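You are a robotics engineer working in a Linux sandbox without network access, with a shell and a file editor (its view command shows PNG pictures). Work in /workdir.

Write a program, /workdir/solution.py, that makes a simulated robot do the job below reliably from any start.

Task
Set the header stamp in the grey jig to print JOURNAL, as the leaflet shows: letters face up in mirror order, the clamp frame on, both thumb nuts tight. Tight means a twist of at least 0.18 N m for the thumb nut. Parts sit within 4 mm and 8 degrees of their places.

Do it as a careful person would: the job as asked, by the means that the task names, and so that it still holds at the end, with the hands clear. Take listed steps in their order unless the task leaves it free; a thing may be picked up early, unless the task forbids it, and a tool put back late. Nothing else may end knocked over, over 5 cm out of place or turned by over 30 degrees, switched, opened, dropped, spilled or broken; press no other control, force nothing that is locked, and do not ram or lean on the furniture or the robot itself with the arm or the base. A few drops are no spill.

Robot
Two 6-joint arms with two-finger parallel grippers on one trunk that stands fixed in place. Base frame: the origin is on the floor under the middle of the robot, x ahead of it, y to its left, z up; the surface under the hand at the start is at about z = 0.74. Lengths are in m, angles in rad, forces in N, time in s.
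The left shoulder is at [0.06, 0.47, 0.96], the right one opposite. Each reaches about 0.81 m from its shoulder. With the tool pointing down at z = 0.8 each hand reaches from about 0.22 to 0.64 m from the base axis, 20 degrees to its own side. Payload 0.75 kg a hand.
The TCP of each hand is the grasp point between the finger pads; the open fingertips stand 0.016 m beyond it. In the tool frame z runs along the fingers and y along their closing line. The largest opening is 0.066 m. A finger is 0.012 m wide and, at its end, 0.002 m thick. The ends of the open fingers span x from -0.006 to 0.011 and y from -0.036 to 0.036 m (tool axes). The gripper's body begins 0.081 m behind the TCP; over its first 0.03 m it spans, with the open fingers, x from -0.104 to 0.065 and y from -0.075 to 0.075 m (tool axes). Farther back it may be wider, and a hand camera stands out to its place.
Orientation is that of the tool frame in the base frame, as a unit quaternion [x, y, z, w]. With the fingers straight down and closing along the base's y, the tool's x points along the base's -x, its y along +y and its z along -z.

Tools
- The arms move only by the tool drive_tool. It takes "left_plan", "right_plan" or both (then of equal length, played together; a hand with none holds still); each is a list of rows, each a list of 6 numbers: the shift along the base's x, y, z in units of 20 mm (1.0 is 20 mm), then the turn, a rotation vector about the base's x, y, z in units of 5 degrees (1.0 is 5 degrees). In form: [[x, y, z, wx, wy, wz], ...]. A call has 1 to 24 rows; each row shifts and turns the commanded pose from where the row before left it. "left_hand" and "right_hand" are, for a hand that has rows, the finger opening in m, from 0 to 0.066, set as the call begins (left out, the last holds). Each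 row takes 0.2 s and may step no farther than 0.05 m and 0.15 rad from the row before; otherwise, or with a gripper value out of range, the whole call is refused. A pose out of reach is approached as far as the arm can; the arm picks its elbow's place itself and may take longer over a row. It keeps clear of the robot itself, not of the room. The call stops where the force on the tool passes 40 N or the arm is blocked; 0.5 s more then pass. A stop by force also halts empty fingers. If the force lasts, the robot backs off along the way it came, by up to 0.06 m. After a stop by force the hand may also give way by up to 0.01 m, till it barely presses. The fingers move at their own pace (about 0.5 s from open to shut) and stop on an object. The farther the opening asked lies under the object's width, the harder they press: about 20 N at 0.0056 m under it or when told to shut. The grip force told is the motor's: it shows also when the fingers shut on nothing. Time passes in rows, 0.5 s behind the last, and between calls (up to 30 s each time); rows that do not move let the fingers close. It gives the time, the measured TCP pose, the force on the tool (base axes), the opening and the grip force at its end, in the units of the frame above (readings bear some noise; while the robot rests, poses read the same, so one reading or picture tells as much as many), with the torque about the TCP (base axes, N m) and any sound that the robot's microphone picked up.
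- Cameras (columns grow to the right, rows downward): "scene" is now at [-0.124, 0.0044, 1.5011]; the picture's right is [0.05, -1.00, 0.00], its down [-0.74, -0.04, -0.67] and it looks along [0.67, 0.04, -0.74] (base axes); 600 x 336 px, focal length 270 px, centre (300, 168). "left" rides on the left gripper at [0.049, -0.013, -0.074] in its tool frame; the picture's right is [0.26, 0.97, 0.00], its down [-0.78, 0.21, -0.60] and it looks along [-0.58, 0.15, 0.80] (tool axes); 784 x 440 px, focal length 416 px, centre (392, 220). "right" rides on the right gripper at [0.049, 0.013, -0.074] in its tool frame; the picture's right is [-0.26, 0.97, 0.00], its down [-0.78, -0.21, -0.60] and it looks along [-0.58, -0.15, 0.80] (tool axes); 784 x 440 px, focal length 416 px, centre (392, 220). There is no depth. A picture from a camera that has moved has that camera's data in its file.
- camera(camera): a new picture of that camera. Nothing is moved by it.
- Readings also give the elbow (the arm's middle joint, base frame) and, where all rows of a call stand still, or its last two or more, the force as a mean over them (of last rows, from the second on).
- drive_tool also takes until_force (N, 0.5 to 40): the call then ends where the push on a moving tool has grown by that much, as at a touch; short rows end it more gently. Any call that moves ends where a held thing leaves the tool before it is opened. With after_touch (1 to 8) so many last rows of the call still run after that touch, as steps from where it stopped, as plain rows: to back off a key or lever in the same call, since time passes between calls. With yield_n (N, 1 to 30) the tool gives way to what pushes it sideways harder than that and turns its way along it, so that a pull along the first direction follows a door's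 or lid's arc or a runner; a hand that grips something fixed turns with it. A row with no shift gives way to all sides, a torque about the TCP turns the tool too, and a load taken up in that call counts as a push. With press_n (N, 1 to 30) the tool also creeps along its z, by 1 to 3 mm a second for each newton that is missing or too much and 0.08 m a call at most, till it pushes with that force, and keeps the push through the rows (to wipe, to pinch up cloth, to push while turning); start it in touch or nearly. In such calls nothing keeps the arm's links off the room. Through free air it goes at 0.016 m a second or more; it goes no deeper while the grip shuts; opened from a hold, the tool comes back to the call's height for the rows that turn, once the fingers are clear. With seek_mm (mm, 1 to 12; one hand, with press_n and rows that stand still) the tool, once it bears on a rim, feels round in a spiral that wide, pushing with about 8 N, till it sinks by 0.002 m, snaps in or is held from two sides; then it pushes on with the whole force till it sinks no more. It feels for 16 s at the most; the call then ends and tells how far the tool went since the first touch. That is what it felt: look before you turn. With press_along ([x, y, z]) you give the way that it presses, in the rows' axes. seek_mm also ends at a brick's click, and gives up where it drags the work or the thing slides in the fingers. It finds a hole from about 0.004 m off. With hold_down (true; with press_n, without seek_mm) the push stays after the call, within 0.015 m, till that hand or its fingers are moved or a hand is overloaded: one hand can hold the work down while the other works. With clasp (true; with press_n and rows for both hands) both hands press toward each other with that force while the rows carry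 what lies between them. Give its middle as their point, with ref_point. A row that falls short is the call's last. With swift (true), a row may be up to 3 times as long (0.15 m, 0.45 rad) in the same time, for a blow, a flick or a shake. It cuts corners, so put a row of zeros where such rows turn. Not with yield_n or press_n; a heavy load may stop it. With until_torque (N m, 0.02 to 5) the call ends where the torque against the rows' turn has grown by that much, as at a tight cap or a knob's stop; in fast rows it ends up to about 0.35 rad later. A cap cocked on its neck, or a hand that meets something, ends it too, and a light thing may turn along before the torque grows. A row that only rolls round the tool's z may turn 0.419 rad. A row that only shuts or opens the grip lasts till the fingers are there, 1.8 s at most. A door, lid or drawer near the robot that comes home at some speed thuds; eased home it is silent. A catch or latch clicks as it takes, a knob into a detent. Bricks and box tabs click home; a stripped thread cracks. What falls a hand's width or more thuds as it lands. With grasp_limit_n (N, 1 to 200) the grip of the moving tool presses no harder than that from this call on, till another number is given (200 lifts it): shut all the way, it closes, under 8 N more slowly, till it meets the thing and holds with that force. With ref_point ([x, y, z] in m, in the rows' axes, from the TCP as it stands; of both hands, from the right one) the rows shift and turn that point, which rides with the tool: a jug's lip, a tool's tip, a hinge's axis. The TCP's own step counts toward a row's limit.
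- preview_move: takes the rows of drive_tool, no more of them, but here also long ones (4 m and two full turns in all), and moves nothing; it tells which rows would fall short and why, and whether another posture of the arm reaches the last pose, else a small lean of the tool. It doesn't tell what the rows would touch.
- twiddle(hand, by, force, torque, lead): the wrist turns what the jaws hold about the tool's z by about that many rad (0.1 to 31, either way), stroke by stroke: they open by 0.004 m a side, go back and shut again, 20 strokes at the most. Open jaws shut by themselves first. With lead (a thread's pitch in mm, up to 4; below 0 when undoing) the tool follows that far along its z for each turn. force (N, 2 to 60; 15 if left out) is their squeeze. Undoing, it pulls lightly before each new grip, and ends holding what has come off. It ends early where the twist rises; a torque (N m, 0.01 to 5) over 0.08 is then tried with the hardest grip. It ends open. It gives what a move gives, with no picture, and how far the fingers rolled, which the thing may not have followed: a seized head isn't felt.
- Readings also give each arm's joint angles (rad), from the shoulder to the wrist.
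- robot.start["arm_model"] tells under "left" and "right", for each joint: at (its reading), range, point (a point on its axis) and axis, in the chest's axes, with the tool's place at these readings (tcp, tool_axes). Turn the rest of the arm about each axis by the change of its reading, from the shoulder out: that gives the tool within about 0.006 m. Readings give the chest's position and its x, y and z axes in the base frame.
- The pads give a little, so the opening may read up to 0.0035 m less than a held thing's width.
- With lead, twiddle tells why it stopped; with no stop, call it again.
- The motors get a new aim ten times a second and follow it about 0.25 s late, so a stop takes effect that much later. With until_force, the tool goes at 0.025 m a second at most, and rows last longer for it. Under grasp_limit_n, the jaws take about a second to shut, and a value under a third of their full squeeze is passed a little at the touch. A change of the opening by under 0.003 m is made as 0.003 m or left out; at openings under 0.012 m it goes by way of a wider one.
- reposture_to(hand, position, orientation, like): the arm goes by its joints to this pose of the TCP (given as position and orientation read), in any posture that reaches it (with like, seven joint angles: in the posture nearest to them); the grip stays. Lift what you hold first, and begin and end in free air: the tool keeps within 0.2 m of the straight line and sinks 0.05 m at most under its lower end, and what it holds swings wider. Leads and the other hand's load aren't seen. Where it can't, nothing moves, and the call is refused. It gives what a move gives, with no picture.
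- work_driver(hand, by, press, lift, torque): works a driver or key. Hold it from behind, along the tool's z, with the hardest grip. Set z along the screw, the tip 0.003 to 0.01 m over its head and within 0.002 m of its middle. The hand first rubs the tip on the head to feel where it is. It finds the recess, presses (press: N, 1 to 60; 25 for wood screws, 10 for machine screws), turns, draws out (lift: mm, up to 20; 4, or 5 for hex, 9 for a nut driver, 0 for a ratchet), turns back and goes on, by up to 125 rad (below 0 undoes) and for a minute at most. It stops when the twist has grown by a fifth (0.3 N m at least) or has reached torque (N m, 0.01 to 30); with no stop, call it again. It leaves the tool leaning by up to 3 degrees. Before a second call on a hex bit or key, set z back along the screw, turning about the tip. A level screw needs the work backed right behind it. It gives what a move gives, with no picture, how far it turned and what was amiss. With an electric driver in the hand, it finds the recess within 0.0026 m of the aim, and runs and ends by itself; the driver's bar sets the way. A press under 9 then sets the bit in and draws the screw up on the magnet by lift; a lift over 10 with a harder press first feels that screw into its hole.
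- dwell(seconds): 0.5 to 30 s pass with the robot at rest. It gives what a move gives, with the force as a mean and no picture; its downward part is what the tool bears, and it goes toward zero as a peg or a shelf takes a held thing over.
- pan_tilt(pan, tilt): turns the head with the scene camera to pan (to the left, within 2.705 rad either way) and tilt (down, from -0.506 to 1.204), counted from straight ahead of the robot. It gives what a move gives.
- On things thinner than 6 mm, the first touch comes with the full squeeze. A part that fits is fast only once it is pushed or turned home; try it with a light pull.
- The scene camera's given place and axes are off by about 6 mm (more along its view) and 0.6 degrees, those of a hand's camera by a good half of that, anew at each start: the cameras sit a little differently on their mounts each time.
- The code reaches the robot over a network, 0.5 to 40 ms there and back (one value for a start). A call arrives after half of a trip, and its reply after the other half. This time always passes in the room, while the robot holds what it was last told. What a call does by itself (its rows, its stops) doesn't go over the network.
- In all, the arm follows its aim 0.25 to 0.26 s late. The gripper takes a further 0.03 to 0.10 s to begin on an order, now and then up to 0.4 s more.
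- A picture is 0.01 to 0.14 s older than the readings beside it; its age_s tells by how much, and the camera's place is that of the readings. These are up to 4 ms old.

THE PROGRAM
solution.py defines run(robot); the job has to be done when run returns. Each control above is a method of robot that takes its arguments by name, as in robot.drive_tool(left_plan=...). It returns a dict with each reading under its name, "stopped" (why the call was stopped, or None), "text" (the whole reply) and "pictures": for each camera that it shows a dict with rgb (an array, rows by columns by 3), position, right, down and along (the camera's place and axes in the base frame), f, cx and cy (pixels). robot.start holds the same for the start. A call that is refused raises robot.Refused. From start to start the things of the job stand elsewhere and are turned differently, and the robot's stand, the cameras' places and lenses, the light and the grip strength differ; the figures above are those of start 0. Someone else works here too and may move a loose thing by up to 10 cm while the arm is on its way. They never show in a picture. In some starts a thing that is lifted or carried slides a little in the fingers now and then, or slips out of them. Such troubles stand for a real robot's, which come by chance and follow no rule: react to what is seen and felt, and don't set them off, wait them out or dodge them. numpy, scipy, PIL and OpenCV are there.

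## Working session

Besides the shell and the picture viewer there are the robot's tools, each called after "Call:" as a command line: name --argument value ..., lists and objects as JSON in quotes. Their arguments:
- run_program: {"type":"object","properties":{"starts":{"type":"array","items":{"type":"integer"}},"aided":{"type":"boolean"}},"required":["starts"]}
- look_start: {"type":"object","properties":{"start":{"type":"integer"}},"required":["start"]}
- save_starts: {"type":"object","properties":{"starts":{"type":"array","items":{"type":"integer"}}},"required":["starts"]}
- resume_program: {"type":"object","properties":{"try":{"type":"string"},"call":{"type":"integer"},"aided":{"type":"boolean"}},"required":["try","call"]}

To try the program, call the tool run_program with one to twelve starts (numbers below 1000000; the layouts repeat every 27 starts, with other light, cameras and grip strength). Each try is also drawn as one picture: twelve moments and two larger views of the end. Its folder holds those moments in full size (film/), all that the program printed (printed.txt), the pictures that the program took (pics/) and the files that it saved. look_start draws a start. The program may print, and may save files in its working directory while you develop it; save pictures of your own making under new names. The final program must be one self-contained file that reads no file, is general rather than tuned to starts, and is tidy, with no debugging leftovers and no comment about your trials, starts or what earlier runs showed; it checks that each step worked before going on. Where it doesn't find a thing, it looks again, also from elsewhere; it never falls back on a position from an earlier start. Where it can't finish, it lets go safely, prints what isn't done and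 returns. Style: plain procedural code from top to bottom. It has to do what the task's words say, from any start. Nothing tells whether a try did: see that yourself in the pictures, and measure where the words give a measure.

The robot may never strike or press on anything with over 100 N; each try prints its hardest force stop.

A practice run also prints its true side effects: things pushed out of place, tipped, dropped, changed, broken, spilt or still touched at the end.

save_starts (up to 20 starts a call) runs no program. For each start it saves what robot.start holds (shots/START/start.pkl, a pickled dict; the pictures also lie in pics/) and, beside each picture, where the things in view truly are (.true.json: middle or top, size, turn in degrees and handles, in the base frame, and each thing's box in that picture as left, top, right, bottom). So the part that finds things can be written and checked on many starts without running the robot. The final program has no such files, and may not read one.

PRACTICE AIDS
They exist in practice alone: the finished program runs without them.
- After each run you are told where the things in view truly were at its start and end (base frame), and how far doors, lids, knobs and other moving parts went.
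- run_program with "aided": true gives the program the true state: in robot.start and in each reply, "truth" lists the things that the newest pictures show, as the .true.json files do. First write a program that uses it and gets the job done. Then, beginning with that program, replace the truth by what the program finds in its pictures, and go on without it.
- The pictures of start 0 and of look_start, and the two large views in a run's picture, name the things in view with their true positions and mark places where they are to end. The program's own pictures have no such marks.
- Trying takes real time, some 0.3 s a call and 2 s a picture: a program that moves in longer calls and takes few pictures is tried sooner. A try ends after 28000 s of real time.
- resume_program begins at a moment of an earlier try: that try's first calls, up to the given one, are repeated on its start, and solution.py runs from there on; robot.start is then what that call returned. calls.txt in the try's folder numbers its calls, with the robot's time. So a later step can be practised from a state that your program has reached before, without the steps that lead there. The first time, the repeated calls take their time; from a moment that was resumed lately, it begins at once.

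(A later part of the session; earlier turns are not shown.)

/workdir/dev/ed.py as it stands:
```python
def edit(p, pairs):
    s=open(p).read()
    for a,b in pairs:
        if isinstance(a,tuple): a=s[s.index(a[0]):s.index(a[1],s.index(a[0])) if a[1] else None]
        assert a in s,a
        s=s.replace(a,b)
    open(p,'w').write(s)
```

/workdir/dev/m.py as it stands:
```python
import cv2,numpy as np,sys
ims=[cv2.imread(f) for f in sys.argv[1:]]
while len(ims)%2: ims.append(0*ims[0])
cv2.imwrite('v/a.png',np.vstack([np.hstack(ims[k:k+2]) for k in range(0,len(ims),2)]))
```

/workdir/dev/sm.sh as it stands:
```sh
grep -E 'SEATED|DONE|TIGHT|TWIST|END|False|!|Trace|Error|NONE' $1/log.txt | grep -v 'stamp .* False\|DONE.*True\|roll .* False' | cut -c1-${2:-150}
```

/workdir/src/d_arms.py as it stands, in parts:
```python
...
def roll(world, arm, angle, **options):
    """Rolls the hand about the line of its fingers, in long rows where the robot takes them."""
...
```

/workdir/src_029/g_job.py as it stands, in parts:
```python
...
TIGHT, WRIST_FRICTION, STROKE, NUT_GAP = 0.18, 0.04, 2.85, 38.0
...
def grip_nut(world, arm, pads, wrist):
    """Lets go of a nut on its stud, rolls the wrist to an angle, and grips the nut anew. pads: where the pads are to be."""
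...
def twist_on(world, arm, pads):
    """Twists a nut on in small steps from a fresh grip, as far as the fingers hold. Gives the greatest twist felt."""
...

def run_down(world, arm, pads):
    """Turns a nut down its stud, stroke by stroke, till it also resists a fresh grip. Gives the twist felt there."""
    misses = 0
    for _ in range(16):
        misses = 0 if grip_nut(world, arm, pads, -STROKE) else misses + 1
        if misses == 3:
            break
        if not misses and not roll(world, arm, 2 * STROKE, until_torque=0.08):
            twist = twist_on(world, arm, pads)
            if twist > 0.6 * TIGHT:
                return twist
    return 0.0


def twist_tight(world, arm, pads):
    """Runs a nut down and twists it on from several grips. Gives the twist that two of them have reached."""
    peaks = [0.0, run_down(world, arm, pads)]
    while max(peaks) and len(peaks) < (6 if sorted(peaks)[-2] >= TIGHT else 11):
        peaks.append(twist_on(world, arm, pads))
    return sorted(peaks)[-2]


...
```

```bash
cd /workdir && awk -F'[][ ]' '$2>=199 && $2<=272' runs/030_start48/log.txt | grep -v 'miss  ' | cut -c1-230 | grep -v '      miss\|  stamp ' | head -90
```

```text
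[199 382s]   refind L True score 0.76 alike 0.83 n 122 moved -0.1 0.3 0.0 0.1 -0.3 -0.2 | truth-est [-2.4  2.4 -1.3] yaw 0.1 tilt 0
[199 382s]   refind A True score 0.92 alike 0.82 n 92 moved -0.6 1.0 0.2 -0.1 0.0 0.8 | truth-est [-2.9  2.7 -0.6] yaw 0.1 tilt 0
[199 382s]  SEATED L True -0.0 3.0 0.8 0.3 0.1 0.0 in stamp -0.1 50.0 30.8 0.3 0.1 0.0
[199 382s]  SEATED frame False 92.7 14.3 -25.0 -0.2 -0.1 9.2 in stamp 92.7 14.4 13.0 -0.2 -0.1 9.2
[200 386s]     travel left True [300. 400. 980.] miss 0.4 -1.0 2.9 -0.5 -0.2 0.1 gap 65.8
[201 390s]     travel right True [434. -73. 872.] miss 0.5 -0.6 -3.7 -0.2 0.5 0.3 gap 65.8
[202 390s]   refind J True score 0.66 alike 0.69 n 44 moved -0.2 0.6 -0.2 0.1 -0.0 -0.5 | truth-est [-2.8  3.4 -0.3] yaw 1.2 tilt 0
[202 390s]   refind O True score 0.75 alike 0.86 n 93 moved -0.2 1.2 -0.6 0.1 0.0 0.1 | truth-est [-2.5  3.2 -0.2] yaw 0.1 tilt 0
[202 390s]   refind U True score 0.70 alike 0.82 n 119 moved -0.2 1.0 -0.1 -0.2 -0.1 -1.5 | truth-est [-2.1  2.7 -0.6] yaw 1.8 tilt 0
[202 390s]   refind R True score 0.78 alike 0.82 n 117 moved -0.3 1.0 -0.4 0.1 0.1 -0.2 | truth-est [-2.3  2.6 -0.3] yaw 0.4 tilt 0
[202 390s]   refind N True score 0.91 alike 0.87 n 110 moved -0.5 0.9 -0.5 0.1 0.3 -0.2 | truth-est [-2.5  2.5 -0.3] yaw 0.0 tilt 0
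[202 390s]   refind A True score 0.84 alike 0.87 n 118 moved 0.2 0.2 -0.2 0.1 0.2 -0.6 | truth-est [-3.2  2.5 -0.4] yaw 0.7 tilt 0
[202 390s]   refind L True score 0.90 alike 0.84 n 89 moved -0.0 0.2 -0.3 -0.1 0.1 0.4 | truth-est [-2.4  2.2 -1.1] yaw -0.3 tilt 0
[202 390s] ROW True
[202 390s] PART frame real 468s cpu 82s
[202 390s]  plan frame right cost 11.2 final True w 40.0 tool in part [ -0.  -25.5  18.4] z [ 0.    0.5  -0.87] x [0.  0.9 0.5] to 467.5 -82.4 778.0 0.0 0.0 179.9 lean 0
[203 398s]     travel right True [ 569. -127.  831.] miss -0.5 0.2 0.6 -0.0 -0.5 -0.0 gap 65.8
[204 398s]   refind frame True score 0.85 alike 0.70 n 184 moved -0.5 0.9 -0.8 0.6 -0.0 -0.0 | truth-est [-1.5  3.2  1.8] yaw -0.1 tilt 0
[204 398s]  SEATED frame False 92.0 15.2 -25.8 0.4 -0.2 9.1 in stamp 92.0 15.3 12.2 0.4 -0.2 9.1
[208 405s]    line_up True 0.5 -0.2 2.5 0.3 -0.3 0.0 z 16.2
[209 406s]    sink 0.2 -0.9 0.7 0.2 -0.0 -0.1 in stamp 92.2 14.4 12.9 0.7 -0.2 9.1
[210 407s]    fingers 0 -> 39.3 force 33.1
[211 410s]    ! drive_tool stopped in row 8 (right hand): the held thing left the tool; the commanded pose is now the measured one stopped in row 8 (right hand): the held thing left the tool; the commanded pose is now the measured
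[212 412s]     travel right True [563. -93. 837.] miss 0.7 -1.8 1.0 -0.0 0.1 -0.1 gap 0.0
[213 413s]     travel right True [564. -95. 838.] miss -0.3 0.4 0.2 0.0 -0.2 -0.0 gap 65.9
[214 417s]     travel right True [ 300. -400.  980.] miss -0.8 1.5 4.2 0.2 0.3 0.1 gap 65.9
[216 418s]   by signs 519.3 -302.8 806.9 11.7 56.5 58.6 | truth-est [ 31.6 238.7 -51.2] yaw -48.8 tilt 0
[217 425s]     travel right True [ 440. -306.  990.] miss 0.2 -0.5 -0.8 -0.1 0.1 0.1 gap 65.9
[218 425s]   by signs 554.4 -68.2 756.2 -38.3 0.9 -152.8 | truth-est [-2.3  4.9 -1.7] yaw -8.2 tilt 0
[219 438s]     travel right True [ 492. -139.  932.] miss 0.9 0.9 -0.7 -0.2 -0.0 0.2 gap 65.9
[220 438s]   by signs 558.8 -66.1 752.2 2.7 12.9 19.4 | truth-est [-5.7  3.1  1.9] yaw -4.4 tilt 0
[220 438s]  FALLEN FRAME True ('557.1 -65.4 753.5 0.1 0.3 14.9', np.float64(0.2742260218100402), '| truth-est [-3.1  2.4  0.5] yaw 0.1 tilt 0')
[220 438s]  SEATED frame False 89.5 16.9 -24.5 0.1 0.3 15.0 in stamp 89.5 17.1 13.5 0.1 0.3 15.0
[221 448s]     travel right True [434. -73. 872.] miss 1.3 -0.8 -0.4 0.2 0.1 -0.3 gap 65.9
[222 448s]   refind J True score 0.78 alike 0.82 n 65 moved 0.2 0.1 -0.0 0.0 -0.0 0.6 | truth-est [-2.9  3.2 -0.3] yaw 0.5 tilt 0
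[222 448s]   refind O True score 0.81 alike 0.85 n 108 moved 0.2 -0.5 -0.1 0.2 0.1 -0.0 | truth-est [-2.7  3.7 -0.1] yaw 0.2 tilt 0
[222 448s]   refind U True score 0.84 alike 0.86 n 114 moved 0.5 -0.1 -0.3 -0.0 -0.0 1.7 | truth-est [-2.6  2.8 -0.3] yaw 0.1 tilt 0
[222 448s]   refind R True score 0.84 alike 0.85 n 117 moved 0.4 -0.3 -0.5 0.2 0.2 0.5 | truth-est [-2.7  3.   0.2] yaw -0.1 tilt 0
[222 448s]   refind N True score 0.90 alike 0.86 n 117 moved 0.1 -0.3 0.0 0.2 0.2 -0.1 | truth-est [-2.7  2.9 -0.4] yaw 0.2 tilt 0
[222 448s]   refind A True score 0.86 alike 0.88 n 118 moved 0.2 -0.3 -0.1 0.2 0.2 -0.1 | truth-est [-3.4  2.9 -0.3] yaw 0.8 tilt 0
[222 448s]   refind L True score 0.90 alike 0.83 n 94 moved 0.4 -0.4 -0.3 -0.0 0.1 -0.0 | truth-est [-2.8  2.6 -0.8] yaw -0.3 tilt 0
[222 448s] ROW True
[222 448s] PART frame real 544s cpu 107s
[222 448s]  plan frame right cost 12.5 final False w 48.2 tool in part [ -3.3 -81.9  18.4] z [ 0.21  0.   -0.98] x [-1.   0.  -0.2] to 365.0 -80.0 739.8 0.0 0.0 0.0 lean 0
[223 453s]     travel right True [ 563. -149.  831.] miss -0.8 -0.0 -0.4 -0.2 0.3 -0.1 gap 65.9
[224 453s]   refind frame True score 0.86 alike 0.82 n 194 moved -0.2 -0.0 0.1 -0.2 0.2 -0.2 | truth-est [-2.9  2.4  0.4] yaw 0.2 tilt 0
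[224 453s]  SEATED frame False 89.4 16.9 -24.4 -0.1 0.5 14.8 in stamp 89.3 17.0 13.6 -0.1 0.5 14.8
[228 467s]    line_up False -1.3 2.8 2.3 0.2 -0.4 0.2 z 17.6
[228 467s]  SEATED frame False 89.4 16.9 -24.4 -0.1 0.5 14.8 in stamp 89.3 17.0 13.6 -0.1 0.5 14.8
[229 470s]     travel right True [434. -73. 872.] miss 0.1 -0.2 1.4 -0.0 -0.1 0.1 gap 65.9
[230 470s]   refind J True score 0.78 alike 0.84 n 77 moved -0.1 -0.1 0.0 0.1 -0.1 0.2 | truth-est [-2.8  3.4 -0.3] yaw 0.3 tilt 0
[230 470s]   refind O True score 0.77 alike 0.85 n 109 moved -0.0 -0.3 -0.1 0.2 -0.0 -0.1 | truth-est [-2.7  4.  -0. ] yaw 0.3 tilt 0
[230 470s]   refind U True score 0.84 alike 0.87 n 120 moved -0.0 -0.3 -0.2 -0.0 0.1 -0.1 | truth-est [-2.6  3.  -0.1] yaw 0.2 tilt 0
[230 470s]   refind R True score 0.88 alike 0.84 n 107 moved 0.0 -0.2 -0.3 0.2 0.2 0.2 | truth-est [-2.8  3.2  0.6] yaw -0.3 tilt 0
[230 470s]   refind N True score 0.89 alike 0.86 n 117 moved -0.1 -0.3 -0.1 -0.0 0.2 0.1 | truth-est [-2.6  3.2 -0.3] yaw 0.1 tilt 0
[230 470s]   refind A True score 0.86 alike 0.86 n 120 moved 0.0 0.0 -0.3 0.5 0.2 -0.1 | truth-est [-3.5  3.   0. ] yaw 0.8 tilt 0
[230 470s]   refind L True score 0.90 alike 0.84 n 99 moved 0.1 -0.3 -0.2 -0.1 0.0 -0.2 | truth-est [-2.9  2.9 -0.6] yaw -0.1 tilt 0
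[230 470s] ROW True
[230 470s] PART frame real 576s cpu 118s
[230 470s]  plan frame right cost 12.4 final False w 48.2 tool in part [ -3.3 -81.9  18.4] z [ 0.21  0.   -0.98] x [-1.   0.  -0.2] to 365.0 -80.0 739.8 0.0 0.0 0.0 lean 0
[231 476s]     travel right True [ 563. -148.  831.] miss -1.2 0.7 -2.4 0.1 0.0 0.0 gap 65.9
[232 476s]   refind frame True score 0.86 alike 0.80 n 205 moved 4.4 4.3 0.3 0.2 0.1 2.6 | truth-est [-2.4  3.1  0.1] yaw 0.6 tilt 0
[232 476s]  SEATED frame False 93.8 21.2 -24.1 0.1 0.6 17.5 in stamp 93.8 21.4 13.9 0.1 0.6 17.5
[234 498s]    line_up True -1.5 -0.1 -1.4 -0.1 0.1 -0.0 z 17.9
[235 499s]    sink -0.7 -0.5 0.1 -0.1 -0.0 0.0 in stamp 93.1 20.9 14.0 -0.0 0.5 17.5
[236 501s]    fingers 0 -> 47.6 force 32.7
[237 503s]     travel right True [ 583. -140.  838.] miss -0.4 -1.3 -2.8 -0.3 0.1 0.1 gap 47.6
[238 503s]   grip True score 0.79 alike 0.00 n 125 moved -1.1 -0.4 0.1 0.2 0.0 -0.2 gap 47.6 | truth-est [-1.7  2.8 -0.2] yaw -0.3 tilt 0
[238 503s]  plan right right cost 7.6 final False w 48.2 tool in part [ -1.7 -81.9  17.7] z [ 0.21 -0.   -0.98] x [-1.  -0.  -0.2] to 365.0 -80.0 739.8 0.0 0.0 0.0 lean 0
[239 511s]     travel right True [ 363. -162.  783.] miss -0.8 3.3 3.4 0.4 -0.3 0.3 gap 47.6
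[240 511s]   grip True score 0.74 alike 0.00 n 125 moved 0.1 -0.1 -0.5 -0.0 -0.2 0.0 gap 47.6 | truth-est [-1.5  2.1 -0.6] yaw -0.3 tilt 1
[241 516s]    line_up True 2.5 -0.8 1.1 0.1 0.2 -0.3 z 4.8
[242 517s]    sink 3.2 -0.1 3.5 0.2 -0.0 -0.6 in stamp -99.3 2.1 0.8 0.2 -0.0 -0.5
[243 518s]    ! drive_tool stopped in row 1 (right hand): the force on the tool passed its limit at 40 N (the readings are from after the stop); the commanded pose is now the measured one stopped in row 1 (right hand): the force o
[244 518s]    fingers 63.2 -> 63.6 force 0.1
[245 521s]     travel right True [ 363. -162.  783.] miss -1.1 2.1 -2.2 0.4 0.1 -0.8 gap 63.6
[246 522s]    fingers 66.0 -> 63.6 force 0.0
[247 522s]   refind frame True score 0.84 alike 0.82 n 168 moved -0.6 -0.2 -0.1 0.0 0.4 -0.2 | truth-est [-1.4  2.4 -0.8] yaw -0.2 tilt 0
[247 522s]  SEATED frame False -99.7 2.2 -37.2 0.3 0.4 -0.6 in stamp -99.7 1.9 0.8 0.3 0.4 -0.6
[248 526s]     travel right True [434. -74. 872.] miss 0.4 -1.8 -0.4 -0.4 0.0 0.0 gap 63.6
[249 526s]   refind J True score 0.76 alike 0.83 n 77 moved -0.4 0.1 0.2 0.0 -0.0 -0.1 | truth-est [-2.4  3.3 -0.5] yaw 0.4 tilt 0
[249 526s]   refind O True score 0.79 alike 0.85 n 108 moved -0.2 -0.0 -0.2 0.1 0.1 -0.0 | truth-est [-2.5  4.1  0.2] yaw 0.3 tilt 0
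[249 526s]   refind U True score 0.81 alike 0.85 n 119 moved -0.3 -0.0 -0.0 0.1 -0.1 0.1 | truth-est [-2.3  3.1 -0.1] yaw 0.1 tilt 0
[249 526s]   refind R True score 0.85 alike 0.85 n 108 moved -0.3 0.0 -0.1 0.1 -0.0 -0.0 | truth-est [-2.5  3.2  0.7] yaw -0.2 tilt 0
[249 526s]   refind N True score 0.89 alike 0.87 n 119 moved -0.3 0.1 -0.1 0.1 0.1 0.1 | truth-est [-2.3  3.2 -0.2] yaw -0.0 tilt 0
[249 526s]   refind A True score 0.85 alike 0.89 n 122 moved -0.3 0.2 -0.1 0.3 0.0 0.1 | truth-est [-3.2  2.9  0.1] yaw 0.7 tilt 0
[249 526s]   refind L True score 0.86 alike 0.82 n 81 moved -0.3 0.1 -0.1 0.0 0.0 -0.0 | truth-est [-2.5  2.8 -0.5] yaw -0.1 tilt 0
[249 526s] ROW True
[249 526s] PART frame real 664s cpu 151s
[249 526s]  plan frame right cost 0.8 final True w 40.0 tool in part [-0.  -0.  17.5] z [ 0.  0. -1.] x [-0. -1. -0.] to 467.1 -82.5 778.0 0.0 0.0 -0.1 lean 0
```

```bash
cd /workdir && python3 - <<'E'
import sys; sys.path.insert(0,'dev')
from ed import edit
edit('src/g_job.py',[(("def run_down(world","def twist_tight"),'''def run_down(world, arm, pads):
    """Turns a nut down its stud, stroke by stroke, till it also resists a fresh grip. Gives the twist felt there.

    Where mere friction has ended a stroke, the next ones end only at a higher torque."""
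    misses, limit = 0, 0.08
    for _ in range(16):
        misses = 0 if grip_nut(world, arm, pads, -STROKE) else misses + 1
        if misses == 3:
            break
        if not misses and not roll(world, arm, 2 * STROKE, until_torque=limit):
            twist, limit = twist_on(world, arm, pads), min(limit + 0.025, 0.13)
            if twist > 0.7 * TIGHT:
                return twist
    return 0.0


''')])
E
python3 build.py dev
```

```text
1855 lines
```

Call:
run_program --starts '[57,61]' --aided true

```text
start 57: the program ran to its end; ended at 941 s after 503 calls; force stops 0; side effects: none; picture: runs/031_start57/film.png
truly, at the start (base frame, m): letter block middle [0.314, 0.302, 0.76], turned -105.0 degrees; letter block middle [0.488, -0.124, 0.76], turned -85.0 degrees; letter block middle [0.554, -0.118, 0.76], turned -85.0 degrees; letter block middle [0.492, -0.174, 0.76], turned -85.0 degrees; letter block middle [0.378, 0.285, 0.76], turned -105.0 degrees; letter block middle [0.326, 0.35, 0.76], turned -105.0 degrees; letter block middle [0.39, 0.334, 0.76], turned -105.0 degrees; clamp frame middle [0.555, 0.076, 0.758], turned -94.0 degrees; thumb nut middle [0.629, 0.072, 0.746], turned -112.0 degrees; thumb nut middle [0.366, 0.013, 0.746], turned 40.0 degrees; header stamp block middle [0.465, 0.07, 0.772], turned -90.0 degrees; teal type tray middle [0.352, 0.318, 0.745], turned -105.0 degrees; frame rest middle [0.555, 0.076, 0.747], turned -94.0 degrees; blue type tray middle [0.523, -0.146, 0.745], turned -85.0 degrees; header stamp leaflet middle [0.773, -0.025, 0.873], turned -91.0 degrees
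truly, at the end (base frame, m): letter block middle [0.464, 0.019, 0.786], turned -90.0 degrees; letter block middle [0.465, 0.034, 0.786], turned -90.0 degrees; letter block middle [0.465, 0.052, 0.786], turned -90.0 degrees; letter block middle [0.465, 0.068, 0.786], turned -90.0 degrees; letter block middle [0.465, 0.084, 0.786], turned -90.0 degrees; letter block middle [0.465, 0.102, 0.786], turned -90.0 degrees; letter block middle [0.465, 0.118, 0.786], turned -90.0 degrees; clamp frame middle [0.465, 0.069, 0.782], turned -90.0 degrees; thumb nut middle [0.465, -0.022, 0.792], turned 157.0 degrees; thumb nut middle [0.465, 0.162, 0.792], turned -178.0 degrees; fountain pen cap middle [0.428, -0.42, 0.777], turned -90.0 degrees; fountain pen cap middle [0.428, -0.465, 0.777], turned -90.0 degrees; teal type tray middle [0.352, 0.318, 0.745], turned -105.0 degrees; nib section middle [0.485, -0.42, 0.784], turned 90.0 degrees; fountain pen cap middle [0.428, -0.51, 0.777], turned -90.0 degrees; nib section middle [0.485, -0.465, 0.784], turned 90.0 degrees
JOURNAL is set, the frame is on and both nuts are tight.

start 61: the program ran to its end; ended at 869 s after 487 calls; force stops 0; side effects: none; picture: runs/031_start61/film.png
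truly, at the start (base frame, m): letter block middle [0.338, 0.256, 0.76], turned -104.0 degrees; letter block middle [0.369, -0.183, 0.76], turned -91.0 degrees; letter block middle [0.435, -0.184, 0.76], turned -91.0 degrees; letter block middle [0.368, -0.233, 0.76], turned -91.0 degrees; letter block middle [0.402, 0.24, 0.76], turned -104.0 degrees; letter block middle [0.351, 0.305, 0.76], turned -104.0 degrees; letter block middle [0.415, 0.288, 0.76], turned -104.0 degrees; clamp frame middle [0.565, -0.005, 0.758], turned -90.0 degrees; thumb nut middle [0.61, 0.214, 0.746], turned -172.0 degrees; thumb nut middle [0.549, -0.288, 0.746], turned -35.0 degrees; teal type tray middle [0.377, 0.272, 0.745], turned -104.0 degrees; header stamp block middle [0.465, 0.02, 0.772], turned -90.0 degrees; blue type tray middle [0.402, -0.208, 0.745], turned -91.0 degrees; frame rest middle [0.565, -0.005, 0.747], turned -90.0 degrees
truly, at the end (base frame, m): letter block middle [0.464, -0.03, 0.786], turned -90.0 degrees; letter block middle [0.464, -0.015, 0.786], turned -90.0 degrees; letter block middle [0.464, 0.002, 0.786], turned -90.0 degrees; letter block middle [0.465, 0.019, 0.786], turned -90.0 degrees; letter block middle [0.465, 0.036, 0.786], turned -90.0 degrees; letter block middle [0.465, 0.053, 0.786], turned -90.0 degrees; letter block middle [0.465, 0.069, 0.786], turned -90.0 degrees; clamp frame middle [0.465, 0.021, 0.782], turned -90.0 degrees; thumb nut middle [0.465, -0.072, 0.792], turned 60.0 degrees; thumb nut middle [0.465, 0.112, 0.792], turned 102.0 degrees; fountain pen cap middle [0.428, -0.47, 0.777], turned -90.0 degrees; fountain pen cap middle [0.428, -0.515, 0.777], turned -90.0 degrees; nib section middle [0.485, -0.47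, 0.784], turned 90.0 degrees; teal type tray middle [0.377, 0.272, 0.745], turned -104.0 degrees; nib section middle [0.485, -0.515, 0.784], turned 90.0 degrees; fountain pen cap middle [0.428, -0.56, 0.777], turned -90.0 degrees
JOURNAL is set, the frame is on and both nuts are tight.
```

```bash
cd /workdir; for s in 57 61; do echo == $s; sh dev/sm.sh runs/031_start$s 170 | grep -v 'SEATED.*False\|plan .*final False'| cut -c1-150 ; done
```

```text
== 57
[78 191s]  SEATED J True 0.7 -0.4 0.1 -0.5 -0.1 0.1 in stamp 0.7 -51.3 30.1 -0.5 -0.1 0.1
[114 264s]  SEATED O True 0.8 -0.7 0.1 -0.7 -0.1 0.1 in stamp 0.8 -36.7 30.1 -0.7 -0.1 0.1
[148 332s]  SEATED U True 0.5 -0.3 -0.6 -0.5 -0.1 -0.1 in stamp 0.5 -19.1 29.4 -0.5 -0.1 -0.1
[180 396s]  SEATED R True 0.7 -1.0 -0.8 -1.4 0.0 -0.1 in stamp 0.7 -3.7 29.2 -1.4 -0.0 -0.1
[197 421s]  SEATED N True 0.5 0.1 -0.0 -0.2 -0.4 0.1 in stamp 0.5 13.8 30.0 -0.2 -0.4 0.1
[216 451s]  SEATED A True 0.7 -0.2 -0.6 -0.6 -0.3 -0.2 in stamp 0.7 31.0 29.4 -0.6 -0.3 -0.2
[230 472s]  SEATED L True -0.3 1.9 -0.1 -0.1 -0.0 0.1 in stamp -0.3 48.5 29.9 -0.1 -0.0 0.1
[276 572s]  SEATED frame True 0.1 -1.1 0.6 -0.4 -0.2 0.1 in stamp 0.1 -1.1 38.6 -0.4 -0.2 0.1
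[290 597s]  SEATED first nut True -0.7 0.5 0.2 0.2 -0.1 -50.1 in stamp -0.7 -91.6 52.2 0.2 -0.1 -50.1
[338 706s]    ! drive_tool stopped in row 9 (right hand): the torque grew by the amount asked; the commanded pose is now the measured one stopped in r
[386 754s]  TWIST 0.32
[390 759s] TIGHT first nut True ('-0.8 -91.7 46.1 -0.1 0.0 0.4', '| truth-est [-4.7  5.3 -0.6] yaw 67.0 tilt 0') [157.0, 40.0]
[407 795s]  SEATED second nut True -1.2 0.3 0.4 0.4 0.1 169.9 in stamp -1.2 92.4 52.4 0.4 0.1 169.9
[452 888s]    ! drive_tool stopped in row 11 (left hand): the torque grew by the amount asked; the commanded pose is now the measured one stopped in r
[497 930s]  TWIST 0.37
[501 934s] TIGHT second nut True ('0.4 92.5 46.3 0.0 -0.1 0.4', '| truth-est [-7.2  5.  -0.8] yaw -88.0 tilt 0') [157.0, -178.0]
[503 941s] END real 1295s cpu 147s
== 61
[70 171s]  SEATED J True -0.3 0.3 -0.5 0.1 0.1 0.0 in stamp -0.3 -50.6 29.5 0.1 0.1 0.0
[89 202s]  SEATED O True -0.2 2.7 0.4 -0.2 -0.0 0.4 in stamp -0.2 -33.1 30.4 -0.2 -0.0 0.4
[107 230s]  SEATED U True -0.1 -0.8 -0.3 -1.7 -0.3 0.3 in stamp -0.1 -19.4 29.7 -1.7 -0.3 0.3
[124 258s]  SEATED R True 0.0 2.3 0.1 -0.3 -0.1 0.1 in stamp 0.1 -0.3 30.1 -0.3 -0.1 0.1
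[146 295s]  SEATED N True -0.1 -1.5 0.7 -1.9 -0.2 -0.3 in stamp -0.1 12.9 30.7 -1.9 -0.2 -0.3
[164 322s]  SEATED A True -0.3 -0.8 -0.7 -1.2 -0.3 0.3 in stamp -0.3 30.0 29.3 -1.2 -0.3 0.3
[179 345s]  SEATED L True -0.2 2.7 1.2 -0.2 -0.6 0.5 in stamp -0.2 49.2 31.2 -0.2 -0.6 0.5
[222 444s]  SEATED frame True 0.7 -0.8 -0.3 0.1 -0.0 -0.1 in stamp 0.7 -0.8 37.7 0.1 -0.0 -0.1
[239 474s]  SEATED first nut True -1.1 -0.0 -1.1 0.1 -0.6 -79.6 in stamp -1.1 -92.1 50.9 0.1 -0.6 -79.6
[292 588s]    ! drive_tool stopped in row 10 (right hand): the torque grew by the amount asked; the commanded pose is now the measured one stopped in 
[340 634s]  TWIST 0.29
[344 638s] TIGHT first nut True ('-0.8 -91.9 45.9 0.2 -0.1 -0.5', '| truth-est [ 0.2 -1.4 -0.4] yaw -31.0 tilt 0') [59.0, -35.0]
[385 722s]  SEATED second nut True 0.8 0.6 1.2 -0.5 -0.6 169.9 in stamp 0.8 92.7 53.2 -0.5 -0.6 169.9
[430 808s]    ! drive_tool stopped in row 10 (left hand): the torque grew by the amount asked; the commanded pose is now the measured one stopped in r
[481 858s]  TWIST 0.38
[485 862s] TIGHT second nut True ('0.6 93.0 46.8 -0.0 -0.0 -0.5', '| truth-est [-0.2 -2.4 -1.3] yaw 12.0 tilt 0') [60.0, 102.0]
[487 869s] END real 1211s cpu 132s
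```

```bash
cd /workdir && awk -F'[][ ]' '$2>=230 && $2<=276' runs/031_start57/log.txt | grep -v '      miss\|  stamp \|refind [JOURNAL] \|travel' | cut -c1-200 | head -50; echo; awk -F'[][ ]' '$2>=179 && $2<=222 || $2>=344 && $2<=385' runs/031_start61/log.txt | grep -v '      miss\|  stamp \|refind [JOURNAL] \|travel\|fingers' | cut -c1-200 | head -70; ls runs/031_start61/*.jpg | tail -22
```

```text
[230 472s]  SEATED L True -0.3 1.9 -0.1 -0.1 -0.0 0.1 in stamp -0.3 48.5 29.9 -0.1 -0.0 0.1
[230 472s]  SEATED frame False 90.6 6.7 -26.5 0.1 -0.8 -4.3 in stamp 90.6 7.3 11.5 0.1 -0.8 -4.3
[232 476s] ROW True
[232 476s] PART frame real 638s cpu 104s
[232 476s]  plan frame left cost 7.7 final True w 40.0 tool in part [ 0.  24.5 18.6] z [-0.   -0.41 -0.91] x [-0.  -0.9  0.4] to 471.0 64.5 778.0 0.0 0.0 -0.4 lean 0
[234 486s]   refind frame True score 0.81 alike 0.74 n 189 moved -0.6 -0.2 0.5 0.2 0.1 -0.1 | truth-est [-5.9  5.   2. ] yaw 0.8 tilt 0
[234 486s]  SEATED frame False 89.9 6.6 -26.0 0.2 -0.7 -4.3 in stamp 89.8 7.2 12.0 0.2 -0.7 -4.3
[235 489s]    line_up True -0.9 0.7 -3.1 0.4 0.5 0.1 z 16.0
[236 490s]    sink -0.2 -0.2 -1.5 0.1 -0.0 -0.2 in stamp 89.7 7.0 10.5 0.4 -0.7 -4.6
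[237 492s]    fingers 0 -> 39.4 force 33.0
[239 494s]   grip True score 0.81 alike 0.00 n 139 moved 0.1 -0.8 1.4 -0.1 -0.0 0.1 gap 39.4 | truth-est [-6.4  5.2  0.4] yaw 0.8 tilt 0
[239 494s]  plan left left cost 4.2 final True w 40.0 tool in part [-0.3 24.9 14.7] z [ 0.   -0.41 -0.91] x [ 0.  -0.9  0.4] to 471.1 64.5 778.0 0.0 0.0 -0.4 lean 0
[241 500s]   grip True score 0.81 alike 0.00 n 139 moved -0.0 0.0 -0.1 0.0 0.1 -0.0 gap 39.4 | truth-est [-5.7  4.5  1.1] yaw 0.5 tilt 1
[244 508s]    line_up True -0.4 0.0 -0.4 0.0 0.4 -0.2 z 67.0
[245 510s]    sink 0.3 -0.3 0.1 0.3 -0.1 0.0 in stamp 0.3 -1.1 50.1 0.3 -0.1 0.0
[246 510s]    sink 0.3 -0.9 0.5 0.1 -0.2 -0.2 in stamp 0.3 -0.9 46.5 0.1 -0.2 -0.2
[247 511s]    sink 0.4 -1.0 6.8 -0.0 -0.2 -0.1 in stamp 0.4 -1.0 42.8 -0.0 -0.2 -0.1
[248 515s]    swing 16 [2. 0. 0.] in stamp 2.0 -1.3 42.7 -0.7 -0.4 -0.2
[249 519s]    swing 16 [3.5 0.  0. ] in stamp 1.7 -1.6 42.0 -0.7 -0.3 -0.1
[249 519s]  plan left left cost 8.4 final False w 40.0 tool in part [-0.3 24.9 14.8] z [ 0.   -0.41 -0.91] x [-0.  -0.9  0.4] to 320.0 100.0 739.8 0.0 0.0 -30.0 lean 0
[251 524s]   grip True score 0.83 alike 0.00 n 133 moved 0.1 0.2 1.5 0.6 -0.5 -0.0 gap 39.4 | truth-est [-5.5  4.4  0.2] yaw 0.4 tilt 1
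[252 528s]    line_up True 2.0 -0.0 0.5 0.2 0.1 0.4 z 4.8
[253 530s]    sink 2.3 -1.3 5.9 -0.6 0.0 0.3 in stamp -149.1 33.1 3.2 -0.6 -0.1 -29.3
[254 530s]    fingers 55.0 -> 55.0 force 0.1
[256 534s]    fingers 66.0 -> 66.0 force 0.0
[257 534s]   refind frame True score 0.88 alike 0.85 n 210 moved 0.2 -0.7 -2.6 -0.2 -0.2 0.3 | truth-est [-6.5  4.9 -0.7] yaw 0.4 tilt 0
[257 534s]  SEATED frame False -148.6 33.6 -37.3 -0.6 -0.4 -29.0 in stamp -148.8 32.5 0.7 -0.6 -0.4 -29.0
[259 539s] ROW True
[259 539s] PART frame real 741s cpu 125s
[259 539s]  plan frame left cost 1.0 final True w 40.0 tool in part [ 0.   1.1 18. ] z [-0.   -0.1  -0.99] x [-0.  -1.   0.1] to 471.1 64.4 778.0 0.0 0.0 -0.4 lean 0
[261 545s]   refind frame True score 0.91 alike 0.90 n 214 moved -0.0 -0.1 -0.3 0.0 -0.2 -0.0 | truth-est [-6.5  5.  -0.4] yaw 0.5 tilt 0
[261 545s]  SEATED frame False -148.6 33.5 -37.6 -0.6 -0.6 -29.1 in stamp -148.8 32.4 0.4 -0.6 -0.6 -29.1
[262 548s]    line_up True -0.1 -0.7 1.0 -0.1 -0.1 -0.1 z 4.4
[263 549s]    sink -0.5 0.2 -0.1 0.0 -0.0 -0.2 in stamp -149.4 32.6 0.2 -0.5 -0.7 -29.3
[264 550s]    fingers 0 -> 39.4 force 33.1
[266 552s]   grip True score 0.85 alike 0.00 n 201 moved -0.2 0.7 -0.7 0.2 0.0 -0.1 gap 39.4 | truth-est [-6.5  4.6 -0.1] yaw 0.4 tilt 0
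[266 552s]  plan left left cost 0.6 final True w 40.0 tool in part [-0.3  0.5 18.2] z [-0.   -0.11 -0.99] x [-0.  -1.   0.1] to 471.1 64.4 778.0 0.0 0.0 -0.4 lean 0
[268 559s]   grip True score 0.84 alike 0.00 n 199 moved -0.1 -0.0 -0.2 0.2 0.0 0.0 gap 39.4 | truth-est [-5.4  4.8  0.4] yaw 0.6 tilt 1
[269 564s]    line_up True -0.3 0.1 -0.1 0.3 0.1 -0.2 z 67.0
[270 566s]    sink -0.1 0.3 0.3 0.1 0.0 0.2 in stamp -0.1 -0.5 50.3 0.1 0.0 0.2
[271 566s]    sink -0.1 -0.5 -0.0 0.0 -0.1 0.2 in stamp -0.1 -0.5 46.0 0.0 -0.1 0.2
[272 568s]    sink -0.2 -0.5 2.1 0.0 -0.1 0.1 in stamp -0.2 -0.5 38.1 0.0 -0.1 0.1
[273 569s]    fingers 55.0 -> 55.2 force 0.2
[275 572s]    fingers 66.0 -> 66.0 force 0.1
[276 572s]   refind frame True score 0.85 alike 0.87 n 133 moved 0.3 -0.7 0.5 -0.4 -0.1 0.1 | truth-est [-6.3  5.8 -0.6] yaw 0.3 tilt 0
[276 572s]  SEATED frame True 0.1 -1.1 0.6 -0.4 -0.2 0.1 in stamp 0.1 -1.1 38.6 -0.4 -0.2 0.1
[276 572s]  SEATED first nut False 161.8 93.3 -51.9 -0.0 -0.1 0.4 in stamp 161.1 2.4 0.1 -0.0 -0.1 0.4
[276 572s] PART first nut real 791s cpu 136s
[276 572s]  plan first nut left cost 9.7 final True w 25.5 tool in part [-5.   4.2 19.7] z [ 0.45 -0.38 -0.81] x [-0.6  0.5 -0.6] to 470.5 -27.7 792.0 -0.0 -0.0 -90.4 lean 0

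[179 345s]  SEATED L True -0.2 2.7 1.2 -0.2 -0.6 0.5 in stamp -0.2 49.2 31.2 -0.2 -0.6 0.5
[179 345s]  SEATED frame False 98.9 -23.3 -23.8 -0.1 0.0 -0.5 in stamp 98.6 -24.3 14.2 -0.1 0.0 -0.5
[181 349s] ROW True
[181 349s] PART frame real 465s cpu 79s
[181 349s]  plan frame right cost 15.7 final False w 48.2 tool in part [ -4.9 -81.9  18.6] z [ 0.36 -0.   -0.93] x [ 0.9 -0.   0.4] to 365.0 10.0 739.8 0.0 0.0 180.0 lean 0
[185 363s]   refind frame True score 0.83 alike 0.84 n 302 moved 0.9 -1.0 0.1 -0.3 0.2 -0.0 | truth-est [ 0.6 -2.3 -0.3] yaw -0.1 tilt 0
[185 363s]  SEATED frame False 99.8 -24.2 -23.7 -0.4 0.2 -0.5 in stamp 99.6 -25.2 14.3 -0.4 0.2 -0.5
[187 369s]    line_up True 0.8 -0.7 0.7 0.0 -0.0 -0.3 z 18.3
[188 370s]    sink -0.2 -1.7 -2.4 -0.2 0.1 -0.3 in stamp 99.4 -26.9 11.9 -0.6 0.3 -0.8
[191 374s]   grip True score 0.65 alike 0.00 n 141 moved 0.1 -0.8 -1.5 -0.0 5.2 -0.0 gap 47.6 | truth-est [-0.3 -3.7  1.4] yaw -0.3 tilt 1
[191 374s]  plan right right cost 9.6 final False w 48.2 tool in part [ -5.2 -82.8  17.9] z [ 0.35 -0.   -0.94] x [ 0.9 -0.   0.4] to 365.0 10.0 739.8 0.0 0.0 0.0 lean 0
[193 382s]   grip True score 0.74 alike 0.00 n 121 moved 0.1 -0.1 0.0 -0.0 -0.3 -0.0 gap 47.6 | truth-est [ 0.9 -0.8  0.9] yaw -0.9 tilt 1
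[194 388s]    line_up True -1.0 -0.5 1.2 0.2 -0.0 0.0 z 4.8
[195 388s]    sink -1.2 -0.9 2.2 0.0 -0.0 0.2 in stamp -100.8 -11.4 -0.5 0.0 -0.0 -0.3
[199 394s]   refind frame True score 0.81 alike 0.77 n 190 moved -0.7 -0.3 1.0 -0.3 -0.3 0.7 | truth-est [ 0.8  0.2 -0.5] yaw -0.9 tilt 0
[199 394s]  SEATED frame False -101.4 -12.7 -37.5 -0.3 -0.3 0.4 in stamp -101.5 -11.7 0.5 -0.3 -0.3 0.4
[203 407s] ROW True
[203 407s] PART frame real 545s cpu 97s
[203 407s]  plan frame left cost 2.5 final True w 40.0 tool in part [ 0.  11.7 18.2] z [-0.   -0.16 -0.99] x [-0.  -1.   0.2] to 464.7 21.3 778.0 0.0 0.0 0.5 lean 0
[205 414s]   refind frame True score 0.86 alike 0.85 n 196 moved 1.4 1.5 -0.3 -0.1 -0.3 -0.1 | truth-est [-0.6 -1.4 -0.2] yaw -0.8 tilt 0
[205 414s]  SEATED frame False -100.1 -11.0 -37.8 -0.4 -0.6 0.3 in stamp -100.2 -10.1 0.2 -0.4 -0.6 0.3
[206 417s]    line_up True -0.1 -0.6 -0.8 0.0 -0.1 -0.1 z 4.2
[207 418s]    sink -0.2 0.2 0.1 0.2 -0.1 -0.0 in stamp -100.5 -9.8 0.4 -0.2 -0.6 0.2
[210 422s]   grip True score 0.85 alike 0.00 n 198 moved -0.4 0.7 -1.6 0.5 0.1 0.1 gap 39.3 | truth-est [-0.1 -1.9  1.8] yaw -0.9 tilt 0
[210 422s]  plan left left cost 1.5 final True w 40.0 tool in part [-0.4 11.5 18.8] z [ 0.   -0.16 -0.99] x [-0.  -1.   0.2] to 464.7 21.3 778.0 0.0 0.0 0.5 lean 0
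[212 429s]   grip True score 0.81 alike 0.00 n 199 moved -0.1 0.4 -1.2 0.5 0.1 -0.0 gap 39.3 | truth-est [ 0.8 -2.3  1.9] yaw -0.6 tilt 1
[215 437s]    line_up True 0.4 -0.3 0.0 -0.1 -0.2 0.1 z 67.0
[216 439s]    sink 0.9 0.5 -0.2 0.2 -0.1 -0.1 in stamp 0.9 -0.3 49.8 0.2 -0.1 -0.1
[217 439s]    sink -0.4 0.6 -1.9 0.2 -0.1 -0.1 in stamp -0.4 0.6 44.1 0.2 -0.1 -0.1
[218 440s]    sink 0.4 0.2 0.6 0.2 -0.1 -0.1 in stamp 0.4 0.2 36.6 0.2 -0.1 -0.1
[222 444s]   refind frame True score 0.70 alike 0.80 n 130 moved 0.3 -1.1 1.1 -0.1 0.0 -0.0 | truth-est [-0.4 -1.5  0.3] yaw -0.4 tilt 0
[222 444s]  SEATED frame True 0.7 -0.8 -0.3 0.1 -0.0 -0.1 in stamp 0.7 -0.8 37.7 0.1 -0.0 -0.1
[222 444s]  SEATED first nut False 145.4 288.9 -51.6 0.0 -0.1 -0.5 in stamp 148.0 195.4 0.4 0.0 -0.1 -0.5
[222 444s] PART first nut real 603s cpu 110s
[222 444s]  plan first nut left cost 6.0 final True w 25.5 tool in part [-4.5 -2.6 20.1] z [ 0.41  0.23 -0.88] x [-0.8 -0.4 -0.5] to 465.6 -70.8 792.0 0.0 0.0 -49.5 lean 0
[344 638s]   refind first nut True score 0.73 alike 0.73 n 138 moved -0.8 0.2 -0.1 0.2 -0.1 0.0 | truth-est [ 0.2 -1.4 -0.4] yaw -31.0 tilt 0
[344 638s] TIGHT first nut True ('-0.8 -91.9 45.9 0.2 -0.1 -0.5', '| truth-est [ 0.2 -1.4 -0.4] yaw -31.0 tilt 0') [59.0, -35.0]
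[344 638s]  SEATED second nut False 86.4 -398.2 -51.5 0.0 -0.2 -0.5 in stamp 82.8 -306.9 0.5 0.0 -0.2 -0.5
[344 638s] PART second nut real 887s cpu 113s
[344 638s]  plan second nut right cost 7.0 final False w 25.5 tool in part [-0.   0.  19.2] z [ 0.  0. -1.] x [-1.  0. -0.] to 290.0 -5.0 740.0 0.0 0.0 0.0 lean 0
[346 644s]   refind second nut True score 0.85 alike 0.50 n 138 moved 0.2 -0.7 0.5 0.4 0.6 -0.0 | truth-est [-1.5 -2.4 -1.5] yaw 55.0 tilt 0
[346 644s]  SEATED second nut False 86.6 -398.9 -51.0 0.4 0.4 -0.5 in stamp 82.9 -307.6 1.0 0.4 0.4 -0.5
[349 652s]    line_up True 1.1 0.7 0.5 0.0 -0.3 0.0 z 5.0
[350 652s]    sink -1.0 -0.3 -1.0 0.2 0.2 0.1 in stamp 81.9 -308.0 -0.0 0.6 0.5 -0.4
[351 654s]  plan right right cost 7.0 final False w 25.5 tool in part [-2.  -0.8 16.8] z [-0.01  0.   -1.  ] x [-1. -0.  0.] to 290.0 -5.0 740.0 0.0 0.0 0.0 lean 0
[353 659s]   grip True score 0.71 alike 0.00 n 96 moved -1.0 -0.5 0.3 0.6 1.0 -0.0 gap 24.5 | truth-est [ 0.8  0.6 -1.2] yaw 55.0 tilt 1
[354 661s]    line_up True -0.2 -0.6 1.5 0.0 0.0 -0.1 z 5.0
[355 662s]    sink -0.5 -1.0 3.4 -0.1 0.0 -0.1 in stamp -175.5 -25.7 0.9 -0.1 0.0 -0.6
[359 668s]   refind second nut True score 0.80 alike 0.80 n 139 moved 0.3 -0.2 -0.2 0.1 0.3 -0.0 | truth-est [ 1.2  0.2 -1.2] yaw 54.1 tilt 0
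[359 668s]  SEATED second nut False -174.2 -119.7 -51.3 -0.0 0.3 -0.7 in stamp -175.3 -26.0 0.7 -0.0 0.3 -0.7
[359 668s] PART second nut real 920s cpu 120s
[359 668s]  plan second nut left cost 0.0 final True w 25.5 tool in part [-0.   0.  19.2] z [ 0.  0. -1.] x [-1.  0. -0.] to 463.9 113.4 792.0 -0.0 -0.0 -159.5 lean 0
[362 677s]   refind second nut True score 0.72 alike 0.75 n 139 moved 0.1 1.9 -1.2 -0.1 -0.0 0.0 | truth-est [ 1.1 -1.7  0. ] yaw 54.1 tilt 0
[362 677s]  SEATED second nut False -174.0 -117.9 -52.5 -0.1 0.3 -0.6 in stamp -175.1 -24.2 -0.5 -0.1 0.3 -0.6
[363 682s]    line_up True 0.8 -0.6 0.8 -0.1 -0.2 0.1 z 3.5
[364 683s]    sink 0.9 -0.3 0.5 -0.1 -0.2 -0.0 in stamp -174.2 -24.5 0.0 -0.2 0.1 -0.7
[365 684s]  plan left left cost 0.0 final True w 25.5 tool in part [ 0.4  0.1 19. ] z [ 0. -0. -1.] x [-1. -0. -0.] to 463.8 113.6 792.0 -0.0 -0.0 -159.5 lean 0
[368 691s]   grip True score 0.75 alike 0.00 n 100 moved 0.0 0.2 -1.5 0.2 -1.4 -0.0 gap 24.7 | truth-est [-0.3 -1.8 -0.4] yaw 53.7 tilt 1
[372 699s]    line_up True -0.1 -0.9 0.5 0.1 0.1 -0.1 z 61.0
[373 700s]    sink 1.0 -1.3 6.9 -0.1 -0.3 -0.0 in stamp 1.0 90.7 57.9 0.4 -0.2 -160.0
[374 703s]    swing 16 [2. 0. 0.] in stamp 2.6 89.1 58.0 0.9 -1.2 -159.9
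[375 707s]    swing 16 [3.5 0.  0. ] in stamp 5.3 88.9 56.2 1.4 -1.8 -159.7
[375 707s]  plan left left cost 0.0 final True w 25.5 tool in part [ 0.   0.3 20.5] z [ 0.03 -0.01 -1.  ] x [-1. -0. -0.] to 464.4 113.5 792.0 -0.0 -0.0 -159.5 lean 0
[377 710s]   grip True score 0.71 alike 0.00 n 97 moved -1.3 -0.6 2.6 -2.1 7.7 -0.1 gap 24.2 | truth-est [-0.2 -2.3 -0.6] yaw 47.6 tilt 9
[377 710s]  plan left left cost 0.2 final True w 25.5 tool in part [ 1.1 -0.  17.9] z [-0.11  0.01 -0.99] x [-1.  -0.   0.1] to 464.6 113.6 792.0 0.0 0.0 170.5 lean 0
[379 715s]   grip True score 0.65 alike 0.00 n 98 moved 0.1 0.1 0.0 0.1 -0.3 0.0 gap 24.2 | truth-est [-0.9 -1.8 -0.4] yaw 48.4 tilt 1
[380 717s]    line_up True -0.3 0.1 0.6 0.2 -0.1 -0.0 z 61.0
[381 718s]    sink 0.9 0.5 1.6 0.3 -0.2 -0.1 in stamp 0.9 92.6 52.6 -0.2 -0.5 169.9
[385 722s]   refind second nut True score 0.69 alike 0.88 n 138 moved -0.0 0.1 0.6 0.1 -0.2 -0.0 | truth-est [-0.4 -2.1 -1.7] yaw 47.7 tilt 0
[385 722s]  SEATED second nut True 0.8 0.6 1.2 -0.5 -0.6 169.9 in stamp 0.8 92.7 53.2 -0.5 -0.6 169.9
runs/031_start61/d185_refind.jpg
runs/031_start61/d191_grip.jpg
runs/031_start61/d193_grip.jpg
runs/031_start61/d199_refind.jpg
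runs/031_start61/d203_refind.jpg
runs/031_start61/d205_refind.jpg
runs/031_start61/d210_grip.jpg
runs/031_start61/d212_grip.jpg
runs/031_start61/d222_refind.jpg
runs/031_start61/d224_refind.jpg
runs/031_start61/d229_grip.jpg
runs/031_start61/d239_refind.jpg
runs/031_start61/d344_refind.jpg
runs/031_start61/d346_refind.jpg
runs/031_start61/d353_grip.jpg
runs/031_start61/d359_refind.jpg
runs/031_start61/d362_refind.jpg
runs/031_start61/d368_grip.jpg
runs/031_start61/d377_grip.jpg
runs/031_start61/d379_grip.jpg
runs/031_start61/d385_refind.jpg
runs/031_start61/d485_refind.jpg
```

```bash
cd /workdir && python3 dev/m.py runs/031_start61/d346_refind.jpg runs/031_start61/d485_refind.jpg runs/031_start61/d222_refind.jpg runs/031_start61/d377_grip.jpg; grep -n 'noticed' runs/031_start61/log.txt | cut -c1-160
```

```text
39:[45 109s]   noticed J  336.6 257.6 743.2 -0.0 -0.1 -13.7 lean 0 | truth-est [ 1.5 -1.6  0.3] yaw -0.3 tilt 0
40:[45 109s]   noticed N  401.3 242.0 743.2 -0.0 -0.1 -13.7 lean 0 | truth-est [ 0.8 -2.   0.3] yaw -0.3 tilt 0
41:[45 109s]   noticed A  348.5 306.6 743.1 0.1 -0.1 -13.2 lean 0 | truth-est [ 2.5 -1.6  0.4] yaw -0.8 tilt 0
42:[45 109s]   noticed L  413.4 291.0 743.1 -0.1 -0.1 -14.1 lean 0 | truth-est [ 1.7 -3.   0.4] yaw 0.1 tilt 0
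43:[45 109s]   noticed first nut  610.9 218.1 740.4 0.0 -0.1 0.0 lean 0 | truth-est [-0.9 -4.1 -0.9] yaw -82.0 tilt 0
49:[52 133s]   noticed O  369.9 -181.2 743.0 -0.0 -0.0 -0.4 lean 0 | truth-est [-0.9 -1.8  0.5] yaw -0.6 tilt 0
50:[52 133s]   noticed U  436.7 -181.1 742.5 -0.0 -0.0 -0.3 lean 0 | truth-est [-1.6 -2.9  1. ] yaw -0.7 tilt 0
51:[52 133s]   noticed R  369.9 -231.5 742.6 0.1 -0.0 -0.2 lean 0 | truth-est [-1.9 -1.5  0.9] yaw -0.8 tilt 0
52:[52 133s]   noticed second nut  550.3 -284.8 740.5 0.0 -0.2 -0.0 lean 0 | truth-est [-1.3 -3.2 -1. ] yaw 55.0 tilt 0
59:[55 149s]   noticed A  372.5 288.3 743.2 0.3 -0.0 -18.1 lean 0 | truth-est [ 1.6 -3.3  0.3] yaw -0.9 tilt 0
```

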